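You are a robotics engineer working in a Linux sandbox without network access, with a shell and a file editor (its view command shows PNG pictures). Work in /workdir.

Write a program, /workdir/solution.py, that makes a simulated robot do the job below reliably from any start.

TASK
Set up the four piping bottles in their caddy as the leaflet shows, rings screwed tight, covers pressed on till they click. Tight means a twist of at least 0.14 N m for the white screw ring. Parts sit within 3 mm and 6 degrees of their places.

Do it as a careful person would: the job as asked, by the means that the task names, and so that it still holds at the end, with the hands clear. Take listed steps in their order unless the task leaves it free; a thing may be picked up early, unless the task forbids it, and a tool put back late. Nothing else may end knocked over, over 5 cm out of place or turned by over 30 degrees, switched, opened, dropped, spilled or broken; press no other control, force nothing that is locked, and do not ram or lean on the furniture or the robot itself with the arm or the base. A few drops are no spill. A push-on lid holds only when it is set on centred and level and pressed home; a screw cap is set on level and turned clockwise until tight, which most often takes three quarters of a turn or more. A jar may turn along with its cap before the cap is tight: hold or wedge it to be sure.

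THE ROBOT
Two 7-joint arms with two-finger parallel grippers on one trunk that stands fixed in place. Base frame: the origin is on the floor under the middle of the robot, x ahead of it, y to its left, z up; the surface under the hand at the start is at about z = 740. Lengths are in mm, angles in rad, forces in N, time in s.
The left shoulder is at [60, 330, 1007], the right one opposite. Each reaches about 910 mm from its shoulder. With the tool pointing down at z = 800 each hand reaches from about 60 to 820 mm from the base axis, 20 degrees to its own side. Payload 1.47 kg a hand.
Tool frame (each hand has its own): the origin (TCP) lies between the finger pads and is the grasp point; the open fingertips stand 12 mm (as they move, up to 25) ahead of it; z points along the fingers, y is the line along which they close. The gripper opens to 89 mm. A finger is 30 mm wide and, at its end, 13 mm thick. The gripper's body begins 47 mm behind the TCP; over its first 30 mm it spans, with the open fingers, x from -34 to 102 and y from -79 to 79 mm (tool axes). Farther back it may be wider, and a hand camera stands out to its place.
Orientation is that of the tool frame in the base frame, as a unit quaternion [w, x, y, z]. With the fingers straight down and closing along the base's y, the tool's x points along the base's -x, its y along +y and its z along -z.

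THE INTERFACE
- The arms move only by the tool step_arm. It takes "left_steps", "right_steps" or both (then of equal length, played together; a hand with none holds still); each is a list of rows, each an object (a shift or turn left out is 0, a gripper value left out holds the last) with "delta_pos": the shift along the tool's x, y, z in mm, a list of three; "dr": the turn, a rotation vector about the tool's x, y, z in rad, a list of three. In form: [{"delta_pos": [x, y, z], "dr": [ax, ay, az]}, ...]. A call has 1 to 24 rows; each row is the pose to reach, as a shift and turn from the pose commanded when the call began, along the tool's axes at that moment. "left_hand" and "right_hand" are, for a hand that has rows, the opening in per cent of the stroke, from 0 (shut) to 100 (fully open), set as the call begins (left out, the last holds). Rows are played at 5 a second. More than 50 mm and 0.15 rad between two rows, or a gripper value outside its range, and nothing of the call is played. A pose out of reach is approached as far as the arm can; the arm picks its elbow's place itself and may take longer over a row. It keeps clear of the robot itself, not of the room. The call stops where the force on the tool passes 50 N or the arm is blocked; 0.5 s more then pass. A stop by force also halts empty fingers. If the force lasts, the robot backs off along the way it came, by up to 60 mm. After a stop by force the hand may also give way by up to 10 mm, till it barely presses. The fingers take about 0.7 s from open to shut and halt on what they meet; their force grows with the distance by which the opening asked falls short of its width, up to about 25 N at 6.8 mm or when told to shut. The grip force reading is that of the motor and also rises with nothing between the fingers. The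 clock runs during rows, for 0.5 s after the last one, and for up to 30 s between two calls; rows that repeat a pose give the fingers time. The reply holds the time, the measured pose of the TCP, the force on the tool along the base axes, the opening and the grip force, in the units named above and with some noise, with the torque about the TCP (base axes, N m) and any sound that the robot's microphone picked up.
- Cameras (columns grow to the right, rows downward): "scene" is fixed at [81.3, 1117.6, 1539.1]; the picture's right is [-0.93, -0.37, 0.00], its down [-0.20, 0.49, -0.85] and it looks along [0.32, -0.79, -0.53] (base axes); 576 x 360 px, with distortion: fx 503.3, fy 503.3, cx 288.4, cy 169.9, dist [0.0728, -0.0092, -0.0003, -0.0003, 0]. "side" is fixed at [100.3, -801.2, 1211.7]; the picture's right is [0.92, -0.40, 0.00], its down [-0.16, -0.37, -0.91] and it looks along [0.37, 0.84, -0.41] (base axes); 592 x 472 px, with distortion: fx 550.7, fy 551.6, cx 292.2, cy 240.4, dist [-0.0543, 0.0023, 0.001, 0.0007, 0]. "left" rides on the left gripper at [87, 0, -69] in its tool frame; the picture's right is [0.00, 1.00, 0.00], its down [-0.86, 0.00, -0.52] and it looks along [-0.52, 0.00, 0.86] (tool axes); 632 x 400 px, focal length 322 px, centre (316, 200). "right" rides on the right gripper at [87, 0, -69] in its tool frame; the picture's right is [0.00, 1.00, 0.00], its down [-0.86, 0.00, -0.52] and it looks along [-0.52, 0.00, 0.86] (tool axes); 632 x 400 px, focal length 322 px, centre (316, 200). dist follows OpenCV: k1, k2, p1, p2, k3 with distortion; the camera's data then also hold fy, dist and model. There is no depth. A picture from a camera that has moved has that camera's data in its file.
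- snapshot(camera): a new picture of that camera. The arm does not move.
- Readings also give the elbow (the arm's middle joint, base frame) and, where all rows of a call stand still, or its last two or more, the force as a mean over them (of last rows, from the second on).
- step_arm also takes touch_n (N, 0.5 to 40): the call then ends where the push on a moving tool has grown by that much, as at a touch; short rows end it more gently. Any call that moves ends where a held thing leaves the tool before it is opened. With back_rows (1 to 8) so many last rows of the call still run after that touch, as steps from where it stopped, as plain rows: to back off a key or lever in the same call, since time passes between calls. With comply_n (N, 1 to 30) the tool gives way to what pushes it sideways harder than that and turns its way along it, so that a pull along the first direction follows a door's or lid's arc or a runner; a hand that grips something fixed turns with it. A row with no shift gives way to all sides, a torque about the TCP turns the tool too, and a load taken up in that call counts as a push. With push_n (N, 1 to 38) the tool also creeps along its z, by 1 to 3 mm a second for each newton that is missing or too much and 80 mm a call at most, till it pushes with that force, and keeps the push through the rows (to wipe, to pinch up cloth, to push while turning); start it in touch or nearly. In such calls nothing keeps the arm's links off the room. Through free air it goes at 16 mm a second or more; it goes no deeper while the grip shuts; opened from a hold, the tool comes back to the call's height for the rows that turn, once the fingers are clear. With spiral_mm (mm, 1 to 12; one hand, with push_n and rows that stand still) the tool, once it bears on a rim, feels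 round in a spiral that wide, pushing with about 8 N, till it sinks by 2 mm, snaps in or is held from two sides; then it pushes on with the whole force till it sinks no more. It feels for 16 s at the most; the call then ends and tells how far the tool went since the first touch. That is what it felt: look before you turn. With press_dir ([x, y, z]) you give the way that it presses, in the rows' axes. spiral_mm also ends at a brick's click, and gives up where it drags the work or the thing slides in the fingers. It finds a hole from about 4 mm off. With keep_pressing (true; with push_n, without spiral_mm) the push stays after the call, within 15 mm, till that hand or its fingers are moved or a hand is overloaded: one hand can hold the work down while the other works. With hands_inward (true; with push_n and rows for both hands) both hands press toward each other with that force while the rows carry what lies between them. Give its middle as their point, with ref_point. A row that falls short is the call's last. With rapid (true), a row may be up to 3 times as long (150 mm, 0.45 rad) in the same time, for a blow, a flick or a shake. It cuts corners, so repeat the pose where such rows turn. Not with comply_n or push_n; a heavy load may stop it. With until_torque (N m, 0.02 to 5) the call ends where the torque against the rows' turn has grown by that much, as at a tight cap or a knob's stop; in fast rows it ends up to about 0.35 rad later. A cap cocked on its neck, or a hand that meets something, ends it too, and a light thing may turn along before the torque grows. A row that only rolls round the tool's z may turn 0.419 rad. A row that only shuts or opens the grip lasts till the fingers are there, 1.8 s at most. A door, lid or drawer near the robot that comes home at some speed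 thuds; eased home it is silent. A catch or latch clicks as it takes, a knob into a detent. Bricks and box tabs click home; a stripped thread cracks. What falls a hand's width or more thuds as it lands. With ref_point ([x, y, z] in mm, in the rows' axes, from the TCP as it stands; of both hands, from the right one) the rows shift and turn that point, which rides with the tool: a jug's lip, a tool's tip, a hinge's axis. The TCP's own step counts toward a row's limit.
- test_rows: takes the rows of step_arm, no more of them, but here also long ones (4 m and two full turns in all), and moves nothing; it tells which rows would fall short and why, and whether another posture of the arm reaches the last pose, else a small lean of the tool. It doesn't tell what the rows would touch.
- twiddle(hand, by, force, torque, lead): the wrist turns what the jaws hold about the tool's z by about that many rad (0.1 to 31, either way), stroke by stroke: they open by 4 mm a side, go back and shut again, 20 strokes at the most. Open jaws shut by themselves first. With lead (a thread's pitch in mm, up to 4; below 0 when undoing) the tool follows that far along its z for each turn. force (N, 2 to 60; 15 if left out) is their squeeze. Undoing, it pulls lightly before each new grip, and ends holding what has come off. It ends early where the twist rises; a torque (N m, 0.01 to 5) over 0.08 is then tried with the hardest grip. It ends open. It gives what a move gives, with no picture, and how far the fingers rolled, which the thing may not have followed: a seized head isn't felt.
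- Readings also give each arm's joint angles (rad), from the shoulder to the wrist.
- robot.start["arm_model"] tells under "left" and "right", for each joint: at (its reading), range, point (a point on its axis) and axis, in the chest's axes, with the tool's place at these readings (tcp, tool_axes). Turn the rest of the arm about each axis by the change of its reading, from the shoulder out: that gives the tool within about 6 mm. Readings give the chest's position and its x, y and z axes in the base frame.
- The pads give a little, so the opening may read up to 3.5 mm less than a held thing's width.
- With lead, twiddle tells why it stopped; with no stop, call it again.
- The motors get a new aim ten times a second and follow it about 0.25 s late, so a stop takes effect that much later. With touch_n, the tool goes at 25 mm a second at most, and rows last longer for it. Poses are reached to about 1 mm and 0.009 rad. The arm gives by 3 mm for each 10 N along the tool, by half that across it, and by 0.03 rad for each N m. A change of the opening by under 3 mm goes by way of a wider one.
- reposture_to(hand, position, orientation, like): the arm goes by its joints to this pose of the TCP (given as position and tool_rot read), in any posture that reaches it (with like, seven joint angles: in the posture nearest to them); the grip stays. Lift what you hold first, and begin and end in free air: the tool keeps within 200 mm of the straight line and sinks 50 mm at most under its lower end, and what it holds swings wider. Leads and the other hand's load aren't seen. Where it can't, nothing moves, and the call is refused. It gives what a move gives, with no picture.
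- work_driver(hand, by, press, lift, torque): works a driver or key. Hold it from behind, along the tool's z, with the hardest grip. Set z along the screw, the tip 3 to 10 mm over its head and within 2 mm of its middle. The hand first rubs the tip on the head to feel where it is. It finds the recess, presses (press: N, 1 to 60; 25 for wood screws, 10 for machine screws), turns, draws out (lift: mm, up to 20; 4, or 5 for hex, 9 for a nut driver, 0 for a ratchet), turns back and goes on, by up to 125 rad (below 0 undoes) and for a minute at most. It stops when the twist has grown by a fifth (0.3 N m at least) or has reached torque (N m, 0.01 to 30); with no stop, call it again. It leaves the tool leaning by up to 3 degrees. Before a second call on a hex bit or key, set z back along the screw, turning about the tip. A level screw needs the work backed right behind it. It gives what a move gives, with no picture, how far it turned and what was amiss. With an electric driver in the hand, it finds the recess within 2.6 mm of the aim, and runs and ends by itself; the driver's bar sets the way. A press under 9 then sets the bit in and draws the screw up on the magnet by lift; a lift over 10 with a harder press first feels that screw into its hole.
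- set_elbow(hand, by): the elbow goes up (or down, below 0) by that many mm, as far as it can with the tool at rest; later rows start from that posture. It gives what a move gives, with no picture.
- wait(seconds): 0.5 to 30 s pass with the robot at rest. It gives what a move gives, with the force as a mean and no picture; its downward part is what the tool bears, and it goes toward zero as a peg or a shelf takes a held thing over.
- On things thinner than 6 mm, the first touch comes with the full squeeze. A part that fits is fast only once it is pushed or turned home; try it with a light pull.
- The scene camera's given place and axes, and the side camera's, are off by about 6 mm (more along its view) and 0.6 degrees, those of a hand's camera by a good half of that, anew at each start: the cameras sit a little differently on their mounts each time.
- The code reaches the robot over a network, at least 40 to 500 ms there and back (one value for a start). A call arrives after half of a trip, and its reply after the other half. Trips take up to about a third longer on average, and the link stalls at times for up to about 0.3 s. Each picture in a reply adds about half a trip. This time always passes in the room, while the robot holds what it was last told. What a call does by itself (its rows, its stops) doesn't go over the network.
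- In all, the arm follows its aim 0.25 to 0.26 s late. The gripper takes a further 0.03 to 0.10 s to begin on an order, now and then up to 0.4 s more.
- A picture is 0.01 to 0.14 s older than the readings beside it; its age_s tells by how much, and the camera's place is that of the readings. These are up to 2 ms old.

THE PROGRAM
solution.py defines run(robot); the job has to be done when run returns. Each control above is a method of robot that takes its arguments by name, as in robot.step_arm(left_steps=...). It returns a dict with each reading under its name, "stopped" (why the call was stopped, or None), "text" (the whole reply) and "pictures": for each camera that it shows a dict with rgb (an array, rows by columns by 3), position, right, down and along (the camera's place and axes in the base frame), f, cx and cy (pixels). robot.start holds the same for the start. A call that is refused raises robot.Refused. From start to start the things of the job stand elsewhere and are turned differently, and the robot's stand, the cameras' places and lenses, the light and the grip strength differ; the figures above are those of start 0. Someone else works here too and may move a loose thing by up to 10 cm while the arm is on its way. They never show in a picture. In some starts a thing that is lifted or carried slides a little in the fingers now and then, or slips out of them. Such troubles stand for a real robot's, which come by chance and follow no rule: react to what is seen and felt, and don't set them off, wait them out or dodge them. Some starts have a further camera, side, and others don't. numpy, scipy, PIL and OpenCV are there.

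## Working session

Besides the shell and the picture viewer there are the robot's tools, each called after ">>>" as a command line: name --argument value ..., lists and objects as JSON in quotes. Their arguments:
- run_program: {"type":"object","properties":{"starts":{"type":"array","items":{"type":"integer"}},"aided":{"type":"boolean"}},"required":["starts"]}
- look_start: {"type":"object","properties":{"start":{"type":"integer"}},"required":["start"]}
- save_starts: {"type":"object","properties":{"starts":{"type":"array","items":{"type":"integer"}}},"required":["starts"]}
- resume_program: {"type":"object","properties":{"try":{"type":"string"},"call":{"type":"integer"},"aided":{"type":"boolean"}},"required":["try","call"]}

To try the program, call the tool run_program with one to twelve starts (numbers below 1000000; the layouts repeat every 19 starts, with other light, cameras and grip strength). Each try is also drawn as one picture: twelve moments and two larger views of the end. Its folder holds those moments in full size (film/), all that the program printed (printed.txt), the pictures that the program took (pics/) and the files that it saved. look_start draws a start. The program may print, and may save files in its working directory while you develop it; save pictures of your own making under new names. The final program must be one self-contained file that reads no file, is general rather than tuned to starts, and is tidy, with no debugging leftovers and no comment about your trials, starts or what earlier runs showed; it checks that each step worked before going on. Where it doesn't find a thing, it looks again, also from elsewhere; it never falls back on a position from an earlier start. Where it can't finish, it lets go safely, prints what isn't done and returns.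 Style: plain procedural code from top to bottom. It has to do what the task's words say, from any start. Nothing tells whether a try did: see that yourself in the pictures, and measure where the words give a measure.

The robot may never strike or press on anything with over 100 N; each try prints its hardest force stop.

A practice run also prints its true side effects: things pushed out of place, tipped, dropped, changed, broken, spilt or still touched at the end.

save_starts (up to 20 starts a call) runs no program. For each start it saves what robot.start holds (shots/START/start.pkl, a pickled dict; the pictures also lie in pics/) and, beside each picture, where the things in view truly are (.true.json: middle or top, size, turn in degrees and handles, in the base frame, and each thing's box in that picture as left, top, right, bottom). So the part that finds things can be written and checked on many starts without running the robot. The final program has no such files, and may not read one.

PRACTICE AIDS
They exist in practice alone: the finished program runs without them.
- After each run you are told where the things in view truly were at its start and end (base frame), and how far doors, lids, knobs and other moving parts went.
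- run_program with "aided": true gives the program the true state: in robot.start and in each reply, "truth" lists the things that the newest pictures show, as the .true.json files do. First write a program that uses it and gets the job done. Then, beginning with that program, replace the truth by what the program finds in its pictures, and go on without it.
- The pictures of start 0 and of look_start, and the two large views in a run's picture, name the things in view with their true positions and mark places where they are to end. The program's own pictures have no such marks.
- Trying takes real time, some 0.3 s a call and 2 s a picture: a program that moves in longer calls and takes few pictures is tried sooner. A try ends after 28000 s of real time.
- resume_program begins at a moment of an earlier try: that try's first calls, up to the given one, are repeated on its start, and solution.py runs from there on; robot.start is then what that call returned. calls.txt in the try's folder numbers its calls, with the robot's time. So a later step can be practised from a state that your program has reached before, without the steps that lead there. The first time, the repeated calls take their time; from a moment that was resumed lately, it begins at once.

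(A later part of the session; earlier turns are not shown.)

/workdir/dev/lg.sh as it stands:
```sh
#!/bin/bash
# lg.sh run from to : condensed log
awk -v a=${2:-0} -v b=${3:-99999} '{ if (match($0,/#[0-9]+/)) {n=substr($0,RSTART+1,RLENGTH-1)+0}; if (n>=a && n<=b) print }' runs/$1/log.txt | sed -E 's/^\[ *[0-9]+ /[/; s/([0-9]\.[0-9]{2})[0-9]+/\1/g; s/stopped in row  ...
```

>>> run_program --starts '[131,132,133,134,135,136,137,138,139,140,141,142]'

```text
start 131: the program ran to its end; ended at 1705 s after 661 calls; force stops 0; side effects: none; picture: runs/033_start131/film.png
truly, at the start (base frame, mm): bottle caddy middle [542.0, -35.0, 761.0], turned -89.0 degrees; toffee bottle middle [656.0, 117.0, 798.0], turned 30.0 degrees; steel star nozzle middle [557.0, -312.0, 760.0], turned -136.0 degrees; chocolate bottle middle [594.0, 228.0, 798.0], turned -163.0 degrees; steel star nozzle middle [630.0, -266.0, 760.0], turned -172.0 degrees; raspberry bottle middle [515.0, 356.0, 798.0], turned 138.0 degrees; steel star nozzle middle [492.0, -398.0, 760.0], turned 112.0 degrees; pistachio bottle middle [774.0, 107.0, 798.0], turned -155.0 degrees; steel star nozzle middle [462.0, -166.0, 756.0], turned -65.0 degrees; white screw ring middle [633.0, -371.0, 753.0], turned -143.0 degrees; orange tip cover middle [465.0, -68.0, 757.0], turned -54.0 degrees; white screw ring middle [550.0, -391.0, 753.0], turned -57.0 degrees; brown tip cover middle [503.0, -272.0, 761.0], turned -69.0 degrees; white screw ring middle [607.0, -483.0, 749.0], turned 136.0 degrees; pink tip cover middle [828.0, -453.0, 757.0], turned -57.0 degrees; white screw ring middle [745.0, -96.0, 749.0], turned 137.0 degrees
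truly, at the end (base frame, mm): bottle caddy middle [542.0, -35.0, 761.0], turned -89.0 degrees; toffee bottle middle [540.0, 77.0, 806.0], turned 2.0 degrees; steel star nozzle middle [544.0, -72.0, 870.0], turned -102.0 degrees; chocolate bottle middle [542.0, 3.0, 806.0], turned -87.0 degrees; steel star nozzle middle [542.0, 3.0, 870.0], turned -104.0 degrees; raspberry bottle middle [544.0, -73.0, 806.0], turned -178.0 degrees; steel star nozzle middle [545.0, -148.0, 870.0], turned -140.0 degrees; pistachio bottle middle [545.0, -147.0, 806.0], turned -178.0 degrees; steel star nozzle middle [540.0, 77.0, 870.0], turned -34.0 degrees; white screw ring middle [542.0, 3.0, 849.0], turned 31.0 degrees; orange tip cover middle [540.0, 77.0, 875.0], turned -31.0 degrees; white screw ring middle [544.0, -73.0, 849.0], turned 161.0 degrees; brown tip cover middle [542.0, 3.0, 875.0], turned -51.0 degrees; white screw ring middle [545.0, -147.0, 849.0], turned -51.0 degrees; pink tip cover middle [544.0, -73.0, 875.0], turned -13.0 degrees; white screw ring middle [540.0, 77.0, 849.0], turned -33.0 degrees
All four bottles are set up.

start 132: the program ran to its end; ended at 1918 s after 771 calls; force stops 0; side effects: none; picture: runs/033_start132/film.png
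truly, at the start (base frame, mm): bottle caddy middle [272.0, 15.0, 761.0], turned 91.0 degrees; toffee bottle middle [392.0, 271.0, 798.0], turned -77.0 degrees; steel star nozzle middle [419.0, -12.0, 756.0], turned -5.0 degrees; chocolate bottle middle [503.0, 304.0, 798.0], turned -71.0 degrees; steel star nozzle middle [346.0, -212.0, 748.0], turned -177.0 degrees; raspberry bottle middle [434.0, 74.0, 798.0], turned -150.0 degrees; steel star nozzle middle [540.0, 125.0, 756.0], turned -112.0 degrees; pistachio bottle middle [304.0, 277.0, 798.0], turned -81.0 degrees; steel star nozzle middle [228.0, -381.0, 756.0], turned -9.0 degrees; white screw ring middle [591.0, -104.0, 749.0], turned -45.0 degrees; orange tip cover middle [596.0, -398.0, 757.0], turned -172.0 degrees; white screw ring middle [597.0, -267.0, 749.0], turned 174.0 degrees; brown tip cover middle [225.0, -185.0, 757.0], turned -90.0 degrees; white screw ring middle [253.0, -480.0, 749.0], turned 61.0 degrees; pink tip cover middle [533.0, -114.0, 757.0], turned 8.0 degrees; white screw ring middle [446.0, -115.0, 749.0], turned -152.0 degrees
truly, at the end (base frame, mm): bottle caddy middle [272.0, 15.0, 761.0], turned 91.0 degrees; toffee bottle middle [274.0, -97.0, 806.0], turned 3.0 degrees; steel star nozzle middle [270.0, 128.0, 870.0], turned 43.0 degrees; chocolate bottle middle [273.0, -22.0, 806.0], turned -88.0 degrees; steel star nozzle middle [274.0, -97.0, 870.0], turned -69.0 degrees; raspberry bottle middle [272.0, 53.0, 806.0], turned -87.0 degrees; steel star nozzle middle [272.0, 53.0, 870.0], turned -89.0 degrees; pistachio bottle middle [270.0, 128.0, 806.0], turned -88.0 degrees; steel star nozzle middle [272.0, -22.0, 870.0], turned 38.0 degrees; white screw ring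 middle [270.0, 128.0, 849.0], turned 98.0 degrees; orange tip cover middle [274.0, -97.0, 875.0], turned -110.0 degrees; white screw ring middle [273.0, -22.0, 849.0], turned -27.0 degrees; brown tip cover middle [273.0, -22.0, 875.0], turned -145.0 degrees; white screw ring middle [274.0, -97.0, 849.0], turned -125.0 degrees; pink tip cover middle [272.0, 53.0, 875.0], turned 43.0 degrees; white screw ring middle [272.0, 53.0, 849.0], turned 23.0 degrees
All four bottles are set up.

start 133: the program ran to its end; ended at 1774 s after 712 calls; force stops 0; side effects: none; picture: runs/033_start133/film.png
truly, at the start (base frame, mm): bottle caddy middle [404.0, 111.0, 761.0], turned 89.0 degrees; toffee bottle middle [638.0, -55.0, 798.0], turned -138.0 degrees; steel star nozzle middle [665.0, -273.0, 748.0], turned -171.0 degrees; chocolate bottle middle [418.0, 433.0, 798.0], turned -113.0 degrees; steel star nozzle middle [438.0, -309.0, 760.0], turned 25.0 degrees; raspberry bottle middle [642.0, 140.0, 798.0], turned 156.0 degrees; steel star nozzle middle [325.0, -17.0, 756.0], turned 9.0 degrees; pistachio bottle middle [350.0, 327.0, 798.0], turned 94.0 degrees; steel star nozzle middle [567.0, 22.0, 756.0], turned 61.0 degrees; white screw ring middle [362.0, -95.0, 749.0], turned 80.0 degrees; orange tip cover middle [439.0, -90.0, 757.0], turned -10.0 degrees; white screw ring middle [486.0, -18.0, 749.0], turned -172.0 degrees; brown tip cover middle [665.0, -188.0, 757.0], turned -26.0 degrees; white screw ring middle [447.0, -377.0, 749.0], turned -179.0 degrees; pink tip cover middle [592.0, -378.0, 757.0], turned -92.0 degrees; white screw ring middle [569.0, -77.0, 749.0], turned -115.0 degrees
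truly, at the end (base frame, mm): bottle caddy middle [404.0, 111.0, 761.0], turned 89.0 degrees; toffee bottle middle [402.0, -2.0, 806.0], turned 180.0 degrees; steel star nozzle middle [402.0, -2.0, 870.0], turned -163.0 degrees; chocolate bottle middle [403.0, 73.0, 806.0], turned -91.0 degrees; steel star nozzle middle [403.0, 73.0, 870.0], turned 142.0 degrees; raspberry bottle middle [405.0, 148.0, 806.0], turned 179.0 degrees; steel star nozzle middle [405.0, 148.0, 870.0], turned 32.0 degrees; pistachio bottle middle [407.0, 223.0, 806.0], turned -1.0 degrees; steel star nozzle middle [407.0, 223.0, 870.0], turned 87.0 degrees; white screw ring middle [403.0, 73.0, 849.0], turned -167.0 degrees; orange tip cover middle [402.0, -2.0, 875.0], turned -72.0 degrees; white screw ring middle [407.0, 223.0, 849.0], turned -138.0 degrees; brown tip cover middle [403.0, 73.0, 875.0], turned -3.0 degrees; white screw ring middle [402.0, -2.0, 849.0], turned -40.0 degrees; pink tip cover middle [405.0, 148.0, 875.0], turned 10.0 degrees; white screw ring middle [405.0, 148.0, 849.0], turned -8.0 degrees
All four bottles are set up.

start 134: the program ran to its end; ended at 1866 s after 793 calls; force stops 0; side effects: none; picture: runs/033_start134/film.png
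truly, at the start (base frame, mm): bottle caddy middle [450.0, 140.0, 761.0], turned 73.0 degrees; toffee bottle middle [454.0, -133.0, 798.0], turned -175.0 degrees; steel star nozzle middle [593.0, -203.0, 756.0], turned 86.0 degrees; chocolate bottle middle [664.0, 91.0, 798.0], turned -163.0 degrees; steel star nozzle middle [589.0, -158.0, 756.0], turned 152.0 degrees; raspberry bottle middle [589.0, -1.0, 798.0], turned 16.0 degrees; steel star nozzle middle [488.0, -295.0, 752.0], turned -57.0 degrees; pistachio bottle middle [667.0, 229.0, 798.0], turned -64.0 degrees; steel star nozzle middle [422.0, -373.0, 760.0], turned -170.0 degrees; white screw ring middle [431.0, -53.0, 749.0], turned -2.0 degrees; orange tip cover middle [564.0, -68.0, 757.0], turned -153.0 degrees; white screw ring middle [748.0, -354.0, 749.0], turned 149.0 degrees; brown tip cover middle [623.0, -74.0, 757.0], turned 162.0 degrees; white screw ring middle [469.0, -492.0, 749.0], turned 141.0 degrees; pink tip cover middle [789.0, -416.0, 757.0], turned 98.0 degrees; white screw ring middle [375.0, -138.0, 749.0], turned -103.0 degrees
truly, at the end (base frame, mm): bottle caddy middle [450.0, 140.0, 761.0], turned 73.0 degrees; toffee bottle middle [418.0, 32.0, 806.0], turned -106.0 degrees; steel star nozzle middle [482.0, 247.0, 870.0], turned 26.0 degrees; chocolate bottle middle [439.0, 104.0, 806.0], turned -106.0 degrees; steel star nozzle middle [461.0, 176.0, 870.0], turned -179.0 degrees; raspberry bottle middle [461.0, 175.0, 806.0], turned 74.0 degrees; steel star nozzle middle [418.0, 32.0, 870.0], turned 52.0 degrees; pistachio bottle middle [482.0, 247.0, 806.0], turned -16.0 degrees; steel star nozzle middle [439.0, 104.0, 870.0], turned -127.0 degrees; white screw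 ring middle [482.0, 247.0, 849.0], turned 92.0 degrees; orange tip cover middle [418.0, 32.0, 875.0], turned -133.0 degrees; white screw ring middle [439.0, 104.0, 849.0], turned -58.0 degrees; brown tip cover middle [439.0, 104.0, 875.0], turned 159.0 degrees; white screw ring middle [418.0, 32.0, 849.0], turned -5.0 degrees; pink tip cover middle [461.0, 175.0, 875.0], turned 113.0 degrees; white screw ring middle [461.0, 175.0, 849.0], turned 81.0 degrees
All four bottles are set up.

start 135: the program ran to its end; ended at 1819 s after 714 calls; force stops 0; side effects: none; picture: runs/033_start135/film.png
truly, at the start (base frame, mm): bottle caddy middle [449.0, -35.0, 761.0], turned -87.0 degrees; toffee bottle middle [547.0, -105.0, 798.0], turned 131.0 degrees; steel star nozzle middle [530.0, -328.0, 760.0], turned -156.0 degrees; chocolate bottle middle [595.0, 136.0, 798.0], turned 115.0 degrees; steel star nozzle middle [363.0, -140.0, 756.0], turned 127.0 degrees; raspberry bottle middle [630.0, 10.0, 798.0], turned 95.0 degrees; steel star nozzle middle [690.0, -65.0, 756.0], turned -153.0 degrees; pistachio bottle middle [545.0, 63.0, 798.0], turned 3.0 degrees; steel star nozzle middle [512.0, -245.0, 760.0], turned 121.0 degrees; white screw ring middle [441.0, -291.0, 753.0], turned -64.0 degrees; orange tip cover middle [632.0, -111.0, 757.0], turned -97.0 degrees; white screw ring middle [738.0, -400.0, 749.0], turned -125.0 degrees; brown tip cover middle [633.0, -60.0, 757.0], turned 97.0 degrees; white screw ring middle [521.0, -491.0, 749.0], turned -101.0 degrees; pink tip cover middle [667.0, -186.0, 757.0], turned 77.0 degrees; white screw ring middle [496.0, -403.0, 753.0], turned -94.0 degrees
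truly, at the end (base frame, mm): bottle caddy middle [449.0, -35.0, 761.0], turned -87.0 degrees; toffee bottle middle [443.0, 77.0, 806.0], turned 94.0 degrees; steel star nozzle middle [456.0, -148.0, 870.0], turned -148.0 degrees; chocolate bottle middle [447.0, 2.0, 806.0], turned -177.0 degrees; steel star nozzle middle [447.0, 2.0, 870.0], turned 157.0 degrees; raspberry bottle middle [452.0, -73.0, 806.0], turned -176.0 degrees; steel star nozzle middle [443.0, 77.0, 870.0], turned -150.0 degrees; pistachio bottle middle [456.0, -148.0, 806.0], turned 4.0 degrees; steel star nozzle middle [452.0, -73.0, 870.0], turned -161.0 degrees; white screw ring middle [443.0, 77.0, 849.0], turned 101.0 degrees; orange tip cover middle [443.0, 77.0, 875.0], turned -46.0 degrees; white screw ring middle [447.0, 2.0, 849.0], turned -20.0 degrees; brown tip cover middle [447.0, 2.0, 875.0], turned 100.0 degrees; white screw ring middle [456.0, -148.0, 849.0], turned 60.0 degrees; pink tip cover middle [452.0, -73.0, 875.0], turned 116.0 degrees; white screw ring middle [452.0, -73.0, 849.0], turned 95.0 degrees
All four bottles are set up.

start 136: the program crashed; ended at 3384 s after 1516 calls; force stops 0; side effects: none; picture: runs/033_start136/film.png
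truly, at the start (base frame, mm): bottle caddy middle [530.0, 92.0, 761.0], turned -1.0 degrees; toffee bottle middle [652.0, -167.0, 798.0], turned -110.0 degrees; steel star nozzle middle [442.0, -339.0, 760.0], turned -19.0 degrees; chocolate bottle middle [708.0, 246.0, 798.0], turned 174.0 degrees; steel star nozzle middle [376.0, -98.0, 756.0], turned 71.0 degrees; raspberry bottle middle [417.0, 181.0, 798.0], turned -171.0 degrees; steel star nozzle middle [511.0, 17.0, 756.0], turned -86.0 degrees; pistachio bottle middle [546.0, 317.0, 798.0], turned -113.0 degrees; steel star nozzle middle [487.0, -472.0, 748.0], turned -128.0 degrees; white screw ring middle [468.0, -44.0, 749.0], turned -58.0 degrees; orange tip cover middle [370.0, -258.0, 757.0], turned 47.0 degrees; white screw ring middle [630.0, -302.0, 753.0], turned 27.0 degrees; brown tip cover middle [627.0, -105.0, 757.0], turned 138.0 degrees; white screw ring middle [366.0, -337.0, 749.0], turned -34.0 degrees; pink tip cover middle [713.0, -129.0, 757.0], turned 147.0 degrees; white screw ring middle [495.0, -172.0, 749.0], turned 158.0 degrees
truly, at the end (base frame, mm): bottle caddy middle [530.0, 92.0, 761.0], turned -1.0 degrees; toffee bottle middle [418.0, 94.0, 806.0], turned -91.0 degrees; steel star nozzle middle [568.0, 92.0, 870.0], turned 0.0 degrees; chocolate bottle middle [493.0, 93.0, 806.0], turned 90.0 degrees; steel star nozzle middle [494.0, 93.0, 870.0], turned 102.0 degrees; raspberry bottle middle [568.0, 92.0, 806.0], turned -89.0 degrees; steel star nozzle middle [418.0, 94.0, 870.0], turned -144.0 degrees; pistachio bottle middle [643.0, 91.0, 806.0], turned 1.0 degrees; steel star nozzle middle [643.0, 92.0, 870.0], turned -103.0 degrees; white screw ring middle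 [418.0, 94.0, 849.0], turned 96.0 degrees; orange tip cover middle [418.0, 94.0, 875.0], turned 100.0 degrees; white screw ring middle [568.0, 92.0, 849.0], turned -41.0 degrees; brown tip cover middle [559.0, 39.0, 757.0], turned -15.0 degrees; white screw ring middle [643.0, 91.0, 849.0], turned -176.0 degrees; pink tip cover middle [568.0, 92.0, 875.0], turned 149.0 degrees; white screw ring middle [493.0, 93.0, 849.0], turned -47.0 degrees
Traceback (most recent call last):
  File "solution.py", line 1739, in run
    (_MAIN or _run)(robot)
    ~~~~~~~~~~~~~~~^^^^^^^
  File "solution.py", line 1672, in run
    do_job(robot)
    ~~~~~~^^^^^^^
  File "solution.py", line 1663, in do_job
    set_up(robot, kind, flavour)
    ~~~~~~^^^^^^^^^^^^^^^^^^^^^^
  File "solution.py", line 1546, in set_up
    mark(kind, flavour)
    ~~~~^^^^^^^^^^^^^^^
  File "solution.py", line 1718, in mark
    mark('end'); raise SystemError('watchdog')
                 ^^^^^^^^^^^^^^^^^^^^^^^^^^^^^
SystemError: watchdog

start 137: the program ran to its end; ended at 1742 s after 705 calls; force stops 0; side effects: none; picture: runs/033_start137/film.png
truly, at the start (base frame, mm): bottle caddy middle [494.0, 98.0, 761.0], turned -68.0 degrees; toffee bottle middle [570.0, 294.0, 798.0], turned 11.0 degrees; steel star nozzle middle [514.0, -165.0, 756.0], turned -165.0 degrees; chocolate bottle middle [676.0, 278.0, 798.0], turned -26.0 degrees; steel star nozzle middle [561.0, -385.0, 760.0], turned 110.0 degrees; raspberry bottle middle [667.0, 118.0, 798.0], turned 97.0 degrees; steel star nozzle middle [628.0, -102.0, 756.0], turned 81.0 degrees; pistachio bottle middle [736.0, 72.0, 798.0], turned -64.0 degrees; steel star nozzle middle [662.0, -57.0, 756.0], turned -106.0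 degrees; white screw ring middle [489.0, -262.0, 753.0], turned -134.0 degrees; orange tip cover middle [515.0, -102.0, 757.0], turned 69.0 degrees; white screw ring middle [727.0, -118.0, 749.0], turned 88.0 degrees; brown tip cover middle [447.0, -143.0, 757.0], turned 115.0 degrees; white screw ring middle [510.0, -486.0, 749.0], turned 155.0 degrees; pink tip cover middle [816.0, -365.0, 757.0], turned 160.0 degrees; white screw ring middle [621.0, -318.0, 753.0], turned 55.0 degrees
truly, at the end (base frame, mm): bottle caddy middle [494.0, 98.0, 761.0], turned -68.0 degrees; toffee bottle middle [451.0, 202.0, 806.0], turned -68.0 degrees; steel star nozzle middle [508.0, 64.0, 870.0], turned -110.0 degrees; chocolate bottle middle [479.0, 133.0, 806.0], turned 24.0 degrees; steel star nozzle middle [537.0, -6.0, 870.0], turned 163.0 degrees; raspberry bottle middle [508.0, 63.0, 806.0], turned -157.0 degrees; steel star nozzle middle [479.0, 132.0, 870.0], turned 164.0 degrees; pistachio bottle middle [537.0, -6.0, 806.0], turned 24.0 degrees; steel star nozzle middle [451.0, 202.0, 870.0], turned 4.0 degrees; white screw ring middle [479.0, 133.0, 849.0], turned 46.0 degrees; orange tip cover middle [451.0, 202.0, 875.0], turned 43.0 degrees; white screw ring middle [451.0, 202.0, 849.0], turned -117.0 degrees; brown tip cover middle [479.0, 133.0, 875.0], turned 129.0 degrees; white screw ring middle [537.0, -6.0, 849.0], turned -7.0 degrees; pink tip cover middle [508.0, 63.0, 875.0], turned 137.0 degrees; white screw ring middle [508.0, 63.0, 849.0], turned -138.0 degrees
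All four bottles are set up.

start 138: the program ran to its end; ended at 1872 s after 686 calls; force stops 0; side effects: none; picture: runs/033_start138/film.png
truly, at the start (base frame, mm): bottle caddy middle [428.0, -59.0, 761.0], turned -86.0 degrees; toffee bottle middle [546.0, -110.0, 798.0], turned 38.0 degrees; steel star nozzle middle [627.0, -387.0, 760.0], turned -144.0 degrees; chocolate bottle middle [707.0, 50.0, 798.0], turned 143.0 degrees; steel star nozzle middle [623.0, -94.0, 756.0], turned -6.0 degrees; raspberry bottle middle [596.0, 49.0, 798.0], turned 96.0 degrees; steel star nozzle middle [707.0, -142.0, 756.0], turned -150.0 degrees; pistachio bottle middle [537.0, 169.0, 798.0], turned 42.0 degrees; steel star nozzle middle [551.0, -214.0, 756.0], turned -28.0 degrees; white screw ring middle [504.0, -408.0, 753.0], turned -43.0 degrees; orange tip cover middle [354.0, -296.0, 757.0], turned -79.0 degrees; white screw ring middle [353.0, -367.0, 749.0], turned 0.0 degrees; brown tip cover middle [699.0, -347.0, 757.0], turned -174.0 degrees; white screw ring middle [626.0, -437.0, 753.0], turned 8.0 degrees; pink tip cover middle [450.0, -304.0, 761.0], turned 14.0 degrees; white screw ring middle [452.0, -528.0, 749.0], turned -41.0 degrees
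truly, at the end (base frame, mm): bottle caddy middle [428.0, -59.0, 761.0], turned -86.0 degrees; toffee bottle middle [420.0, 53.0, 806.0], turned 96.0 degrees; steel star nozzle middle [436.0, -172.0, 870.0], turned -44.0 degrees; chocolate bottle middle [425.0, -21.0, 806.0], turned 95.0 degrees; steel star nozzle middle [420.0, 54.0, 870.0], turned 1.0 degrees; raspberry bottle middle [431.0, -96.0, 806.0], turned -175.0 degrees; steel star nozzle middle [425.0, -22.0, 870.0], turned -72.0 degrees; pistachio bottle middle [436.0, -171.0, 806.0], turned 96.0 degrees; steel star nozzle middle [431.0, -97.0, 870.0], turned 34.0 degrees; white screw ring middle [425.0, -21.0, 849.0], turned 153.0 degrees; orange tip cover middle [420.0, 53.0, 875.0], turned -7.0 degrees; white screw ring middle [420.0, 53.0, 849.0], turned 163.0 degrees; brown tip cover middle [425.0, -21.0, 875.0], turned -110.0 degrees; white screw ring middle [431.0, -96.0, 849.0], turned 155.0 degrees; pink tip cover middle [431.0, -96.0, 875.0], turned 18.0 degrees; white screw ring middle [436.0, -171.0, 849.0], turned -157.0 degrees
All four bottles are set up.

start 139: the program ran to its end; ended at 1920 s after 773 calls; force stops 0; side effects: none; picture: runs/033_start139/film.png
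truly, at the start (base frame, mm): bottle caddy middle [364.0, 64.0, 761.0], turned 121.0 degrees; toffee bottle middle [420.0, -141.0, 798.0], turned -133.0 degrees; steel star nozzle middle [619.0, -448.0, 756.0], turned -63.0 degrees; chocolate bottle middle [546.0, -4.0, 798.0], turned 59.0 degrees; steel star nozzle middle [371.0, -602.0, 753.0], turned 49.0 degrees; raspberry bottle middle [520.0, -176.0, 798.0], turned -40.0 degrees; steel star nozzle middle [565.0, -106.0, 756.0], turned -162.0 degrees; pistachio bottle middle [521.0, 145.0, 798.0], turned -111.0 degrees; steel star nozzle middle [425.0, -202.0, 756.0], turned 80.0 degrees; white screw ring middle [341.0, -409.0, 753.0], turned -105.0 degrees; orange tip cover middle [614.0, -321.0, 757.0], turned 18.0 degrees; white screw ring middle [262.0, -143.0, 749.0], turned -9.0 degrees; brown tip cover middle [622.0, -167.0, 757.0], turned 131.0 degrees; white screw ring middle [279.0, -334.0, 749.0], turned 56.0 degrees; pink tip cover middle [318.0, -507.0, 757.0], turned 37.0 degrees; white screw ring middle [298.0, -224.0, 749.0], turned 50.0 degrees
truly, at the end (base frame, mm): bottle caddy middle [364.0, 64.0, 761.0], turned 121.0 degrees; toffee bottle middle [422.0, -33.0, 806.0], turned -58.0 degrees; steel star nozzle middle [345.0, 96.0, 870.0], turned 48.0 degrees; chocolate bottle middle [383.0, 32.0, 806.0], turned 120.0 degrees; steel star nozzle middle [422.0, -33.0, 870.0], turned 36.0 degrees; raspberry bottle middle [345.0, 96.0, 806.0], turned 32.0 degrees; pistachio bottle middle [306.0, 161.0, 806.0], turned -59.0 degrees; steel star nozzle middle [384.0, 32.0, 870.0], turned 124.0 degrees; white screw ring middle [422.0, -33.0, 849.0], turned 98.0 degrees; orange tip cover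 middle [422.0, -33.0, 875.0], turned 168.0 degrees; white screw ring middle [306.0, 161.0, 849.0], turned 166.0 degrees; brown tip cover middle [383.0, 32.0, 875.0], turned 147.0 degrees; white screw ring middle [383.0, 32.0, 849.0], turned -164.0 degrees; pink tip cover middle [345.0, 96.0, 875.0], turned 127.0 degrees; white screw ring middle [345.0, 96.0, 849.0], turned -167.0 degrees; green tip cover middle [306.0, 161.0, 875.0], turned 152.0 degrees
All four bottles are set up.

start 140: the program ran to its end; ended at 2633 s after 1050 calls; force stops 0; side effects: none; picture: runs/033_start140/film.png
truly, at the start (base frame, mm): bottle caddy middle [392.0, 229.0, 761.0], turned 56.0 degrees; toffee bottle middle [502.0, -1.0, 798.0], turned 10.0 degrees; steel star nozzle middle [315.0, 7.0, 756.0], turned -155.0 degrees; chocolate bottle middle [588.0, 153.0, 798.0], turned 94.0 degrees; steel star nozzle middle [297.0, -168.0, 756.0], turned -117.0 degrees; raspberry bottle middle [588.0, -100.0, 798.0], turned -120.0 degrees; steel star nozzle middle [566.0, 38.0, 756.0], turned 109.0 degrees; pistachio bottle middle [438.0, 38.0, 798.0], turned -2.0 degrees; steel star nozzle middle [360.0, -337.0, 760.0], turned -144.0 degrees; white screw ring middle [657.0, -279.0, 749.0], turned 41.0 degrees; orange tip cover middle [599.0, -264.0, 757.0], turned -91.0 degrees; white screw ring middle [257.0, 25.0, 749.0], turned -36.0 degrees; brown tip cover middle [595.0, -194.0, 757.0], turned 32.0 degrees; white screw ring middle [482.0, -82.0, 749.0], turned 38.0 degrees; pink tip cover middle [528.0, -453.0, 757.0], turned -170.0 degrees; white screw ring middle [279.0, -282.0, 749.0], turned 16.0 degrees
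truly, at the end (base frame, mm): bottle caddy middle [392.0, 229.0, 761.0], turned 56.0 degrees; toffee bottle middle [329.0, 136.0, 806.0], turned -33.0 degrees; steel star nozzle middle [412.0, 260.0, 870.0], turned -83.0 degrees; chocolate bottle middle [371.0, 198.0, 806.0], turned 147.0 degrees; steel star nozzle middle [371.0, 199.0, 870.0], turned -89.0 degrees; raspberry bottle middle [413.0, 260.0, 806.0], turned 147.0 degrees; steel star nozzle middle [455.0, 323.0, 870.0], turned 137.0 degrees; pistachio bottle middle [455.0, 322.0, 806.0], turned 56.0 degrees; steel star nozzle middle [328.0, 136.0, 870.0], turned -58.0 degrees; white screw ring middle [371.0, 198.0, 849.0], turned -119.0 degrees; orange tip cover middle [329.0, 136.0, 875.0], turned 4.0 degrees; white screw ring middle [455.0, 322.0, 849.0], turned 160.0 degrees; brown tip cover middle [371.0, 198.0, 875.0], turned 179.0 degrees; white screw ring middle [413.0, 260.0, 849.0], turned 144.0 degrees; pink tip cover middle [413.0, 260.0, 875.0], turned -86.0 degrees; white screw ring middle [329.0, 136.0, 849.0], turned -149.0 degrees
All four bottles are set up.

start 141: the program ran to its end; ended at 2142 s after 845 calls; force stops 0; side effects: none; picture: runs/033_start141/film.png
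truly, at the start (base frame, mm): bottle caddy middle [403.0, 18.0, 761.0], turned -90.0 degrees; toffee bottle middle [552.0, 264.0, 798.0], turned 104.0 degrees; steel star nozzle middle [490.0, -10.0, 756.0], turned -115.0 degrees; chocolate bottle middle [450.0, 260.0, 798.0], turned 179.0 degrees; steel star nozzle middle [382.0, -162.0, 748.0], turned 72.0 degrees; raspberry bottle middle [315.0, -122.0, 798.0], turned 161.0 degrees; steel star nozzle middle [599.0, 23.0, 756.0], turned -32.0 degrees; pistachio bottle middle [719.0, 184.0, 798.0], turned 58.0 degrees; steel star nozzle middle [600.0, -455.0, 748.0], turned 2.0 degrees; white screw ring middle [703.0, -395.0, 749.0], turned 146.0 degrees; orange tip cover middle [572.0, -27.0, 757.0], turned 46.0 degrees; white screw ring middle [558.0, -352.0, 753.0], turned -178.0 degrees; brown tip cover middle [539.0, -429.0, 757.0], turned -64.0 degrees; white screw ring middle [325.0, -371.0, 749.0], turned 29.0 degrees; pink tip cover middle [411.0, -279.0, 761.0], turned -122.0 degrees; white screw ring middle [502.0, -98.0, 749.0], turned -67.0 degrees
truly, at the end (base frame, mm): bottle caddy middle [403.0, 18.0, 761.0], turned -91.0 degrees; toffee bottle middle [404.0, 131.0, 806.0], turned 0.0 degrees; steel star nozzle middle [404.0, 56.0, 870.0], turned 96.0 degrees; chocolate bottle middle [404.0, 55.0, 806.0], turned -179.0 degrees; steel star nozzle middle [402.0, -94.0, 870.0], turned -146.0 degrees; raspberry bottle middle [403.0, -20.0, 806.0], turned -179.0 degrees; steel star nozzle middle [404.0, 131.0, 870.0], turned -47.0 degrees; pistachio bottle middle [402.0, -95.0, 806.0], turned 1.0 degrees; steel star nozzle middle [404.0, -20.0, 870.0], turned -1.0 degrees; white screw ring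 middle [402.0, -95.0, 849.0], turned -55.0 degrees; orange tip cover middle [404.0, 131.0, 875.0], turned 15.0 degrees; white screw ring middle [404.0, 55.0, 849.0], turned 42.0 degrees; brown tip cover middle [404.0, 55.0, 875.0], turned 27.0 degrees; white screw ring middle [403.0, -20.0, 849.0], turned -70.0 degrees; pink tip cover middle [403.0, -20.0, 875.0], turned -135.0 degrees; white screw ring middle [404.0, 131.0, 849.0], turned -122.0 degrees
All four bottles are set up.

start 142: the program ran to its end; ended at 1928 s after 699 calls; force stops 0; side effects: none; picture: runs/033_start142/film.png
truly, at the start (base frame, mm): bottle caddy middle [386.0, 22.0, 761.0], turned -99.0 degrees; toffee bottle middle [377.0, 227.0, 798.0], turned 135.0 degrees; steel star nozzle middle [513.0, -135.0, 756.0], turned -25.0 degrees; chocolate bottle middle [521.0, 182.0, 798.0], turned 120.0 degrees; steel star nozzle middle [564.0, -152.0, 756.0], turned -125.0 degrees; raspberry bottle middle [565.0, 289.0, 798.0], turned 177.0 degrees; steel star nozzle middle [669.0, -308.0, 756.0], turned 25.0 degrees; pistachio bottle middle [526.0, 20.0, 798.0], turned 48.0 degrees; steel star nozzle middle [535.0, 93.0, 756.0], turned -68.0 degrees; white screw ring middle [700.0, -410.0, 749.0], turned -26.0 degrees; orange tip cover middle [589.0, 7.0, 757.0], turned 117.0 degrees; white screw ring middle [643.0, -198.0, 749.0], turned -24.0 degrees; brown tip cover middle [397.0, -324.0, 761.0], turned 78.0 degrees; white screw ring middle [337.0, -394.0, 749.0], turned -21.0 degrees; pink tip cover middle [328.0, -310.0, 757.0], turned -38.0 degrees; white screw ring middle [476.0, -359.0, 753.0], turned 9.0 degrees
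truly, at the end (base frame, mm): bottle caddy middle [386.0, 22.0, 761.0], turned -99.0 degrees; toffee bottle middle [403.0, 133.0, 806.0], turned 172.0 degrees; steel star nozzle middle [392.0, 59.0, 870.0], turned 12.0 degrees; chocolate bottle middle [392.0, 59.0, 806.0], turned 82.0 degrees; steel star nozzle middle [381.0, -15.0, 870.0], turned -26.0 degrees; raspberry bottle middle [381.0, -15.0, 806.0], turned 171.0 degrees; steel star nozzle middle [369.0, -89.0, 870.0], turned -165.0 degrees; pistachio bottle middle [369.0, -90.0, 806.0], turned 81.0 degrees; white screw ring middle [369.0, -90.0, 849.0], turned 106.0 degrees; orange tip cover middle [403.0, 133.0, 875.0], turned 138.0 degrees; white screw ring middle [403.0, 133.0, 849.0], turned -123.0 degrees; brown tip cover middle [392.0, 59.0, 875.0], turned 129.0 degrees; white screw ring middle [381.0, -15.0, 849.0], turned -109.0 degrees; pink tip cover middle [381.0, -15.0, 875.0], turned 95.0 degrees; white screw ring middle [392.0, 59.0, 849.0], turned -34.0 degrees; green tip cover middle [369.0, -90.0, 875.0], turned 78.0 degrees
All four bottles are set up.
```

```bash
cd /workdir; ls; wc -l src/*.py; W=170 dev/lg.sh 033_start136 | tail -80
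```

```text
dev
pics
runs
shots
solution.py
src
src_bak_021
src_bak_023
src_bak_030
start0
  148 src/a_head.py
  283 src/b_models.py
  170 src/c_search.py
  208 src/d_motion.py
  218 src/e_finding.py
  220 src/f_planning.py
  376 src/g_handling.py
   56 src/h_run.py
 1679 total
[#1258 p336] lower right left 12.0 TOUCH [-0.4, -0.3, -0.2]
[#1261 p337] seated cover [-0.1 0.1 -0.2] 0.70
[#1261 p337] ===== press raspberry real 4299 cpu 625
[#1265 p338] seat bottle [-2.4 1.8 -0. ] 0.60
[#1269 p338] lower left left 10.5 TOUCH [-0.5, 0.8, 1.9]
[#1270 p338] pressed True
[#1270 p338] ===== cover pistachio real 4315 cpu 625
[#1278 p341] round [ 713.6 -413.1 755.9] [cUpi0.73(714,-413,756)]
[#1278 p341] plan (right, array([ 711.3, -413.1, 775.4, 180. , 8.6]), 48.0, 24.0, False, room 15.3)
[#1283 p341] lower right left -0.4 None [-0.2, -0.2, -1.0]
[#1284 p342] hover cUpi0.73(714,-413,756) shift [-0. -0.1 0. ] match 0.81
[#1286 p342] lower right left -0.1 None [0.3, -0.8, -0.7]
[#1294 p342] closed 24.3 28.1 [ 0.2 -0.3 -0.2] [0.4, 0.1, 0.5]
[#1298 p343] seat bottle [ 0.4 -1.4 -0. ] 0.66
[#1299 p343] lower right left -0.2 None [0.2, -0.5, 0.8]
[#1300 p344] grip 0.67 [-3.8 0.4 34.9] was [-3.3 -0. 35.5] axis [ 14.8 0.8 -98.9] was [ 15. 0. -98.9]
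[#1300 p344] seat bottle [-0.2 -0.3 -0. ] 0.66
[#1305 p344] lower right left 5.8 TOUCH [-0.7, 0.2, -1.6]
[#1308 p345] seated cover [ 0. 0.2 -1.3] 0.79
[#1308 p345] ===== cover chocolate real 4376 cpu 630
[#1316 p348] round [616.4 37.3 756.6] [cDch0.56(616,37,756)]
[#1316 p348] plan (right, array([618.2, 31. , 774.2, 105. , -25.8]), 48.0, 24.0, False, room 2.5)
[#1322 p348] lower right left -0.2 None [0.0, 0.1, 0.1]
[#1323 p349] hover cDch0.56(616,37,756) shift [0.3 0.2 0. ] match 0.61
[#1324 p349] lower right left 26.6 TOUCH [-0.4, -0.5, 0.6]
[#1326 p349] lower right left 25.7 TOUCH [-1.0, -1.1, 1.3]
[#1328 p349] lower right left 25.4 TOUCH [0.1, -0.9, 1.4]
[#1328 p349] ===== cover chocolate real 4420 cpu 637
[#1336 p352] round [616.5 37.3 756.3] [cDch0.54(616,37,756)]
[#1336 p352] plan (left, array([614.7, 30.9, 774.2, 75. , -25.8]), 32.0, 24.0, False, room 1.1)
[#1341 p352] lower left left -0.1 None [0.0, 0.4, -0.6]
[#1342 p353] hover cDch0.54(616,37,756) shift [ 0.3 0.1 -0. ] match 0.64
[#1345 p353] lower left left 27.0 TOUCH [0.5, -0.4, 0.6]
[#1347 p353] lower left left 26.9 TOUCH [0.1, -0.4, 0.4]
[#1349 p353] lower left left 26.7 TOUCH [0.2, -0.2, 1.3]
[#1349 p353] ===== cover chocolate real 4460 cpu 642
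[#1358 p356] round [616.4 37.2 756.4] [cDch0.55(617,37,756)]
[#1358 p356] plan (left, array([614.8, 30.9, 774.3, 75. , -25.8]), 32.0, 24.0, False, room 1.0)
[#1363 p356] lower left left -1.0 None [-0.2, -0.8, 0.6]
[#1364 p357] hover cDch0.55(617,37,756) shift [ 0.2 0.2 -0.1] match 0.63
[#1366 p357] lower left left 26.8 TOUCH [0.0, -1.2, -0.1]
[#1368 p357] lower left left 26.8 TOUCH [-0.2, -0.6, 0.2]
[#1370 p357] lower left left 26.5 TOUCH [-0.2, 0.0, 1.1]
[#1370 p357] ===== cover chocolate real 4495 cpu 647
[#1422 p381] survey [nL0.26(394,455,751), nU0.25(417,-242,757), cUch0.54(617,37,757)]
[#1429 p384] round [616.8 36.8 757.1] [cDch0.56(616,37,757)]
[#1429 p384] plan (left, array([614.8, 31. , 774.7, 75. , -25.8]), 32.0, 24.0, False, room 0.9)
[#1434 p384] lower left left -0.7 None [1.0, 0.8, 0.1]
[#1435 p385] hover cDch0.56(616,37,757) shift [-0.1 -0.3 -0.1] match 0.64
[#1436 p385] lower left left 26.1 TOUCH [-0.7, -0.2, 0.2]
[#1438 p385] lower left left 26.0 TOUCH [0.1, 0.0, 0.1]
[#1440 p385] lower left left 25.9 TOUCH [0.0, -1.1, 1.5]
[#1440 p385] ===== cover chocolate real 4650 cpu 700
[#1491 p409] survey [nL0.26(394,455,751), nU0.26(418,-242,757), cUch0.55(617,37,756)]
[#1498 p412] round [617. 37. 756.5] [cDch0.55(616,37,756)]
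[#1498 p412] plan None
[#1498 p412] sweep (right, array([646.5, 25.2, 770.8, 450. , -28.6]), array([-65., 0., 0., 0., 0.]))
[#1504 p412] lower right left -0.3 None [-0.1, 0.0, 0.3]
[#1511 p412] lower right left 0.2 None [0.1, 0.1, 0.3]
[#1512 p412] lower right left 3.8 TOUCH [-0.7, 0.2, 0.7]
[#1514 p412] swept [-64.6 -0.1 1. 0. -0. ] None
[#1516 p412] ===== end real 4869 cpu 785
[#1516 p412] Traceback (most recent call last):
 File "solution.py", line 1739, in run
 (_MAIN or _run)(robot)
 ~~~~~~~~~~~~~~~^^^^^^^
 File "solution.py", line 1672, in run
 do_job(robot)
 ~~~~~~^^^^^^^
 File "solution.py", line 1663, in do_job
 set_up(robot, kind, flavour)
 ~~~~~~^^^^^^^^^^^^^^^^^^^^^^
 File "solution.py", line 1546, in set_up
 mark(kind, flavour)
 ~~~~^^^^^^^^^^^^^^^
 File "solution.py", line 1718, in mark
 mark(end); raise SystemError(watchdog)
 ^^^^^^^^^^^^^^^^^^^^^^^^^^^^^
SystemError: watchdog
```

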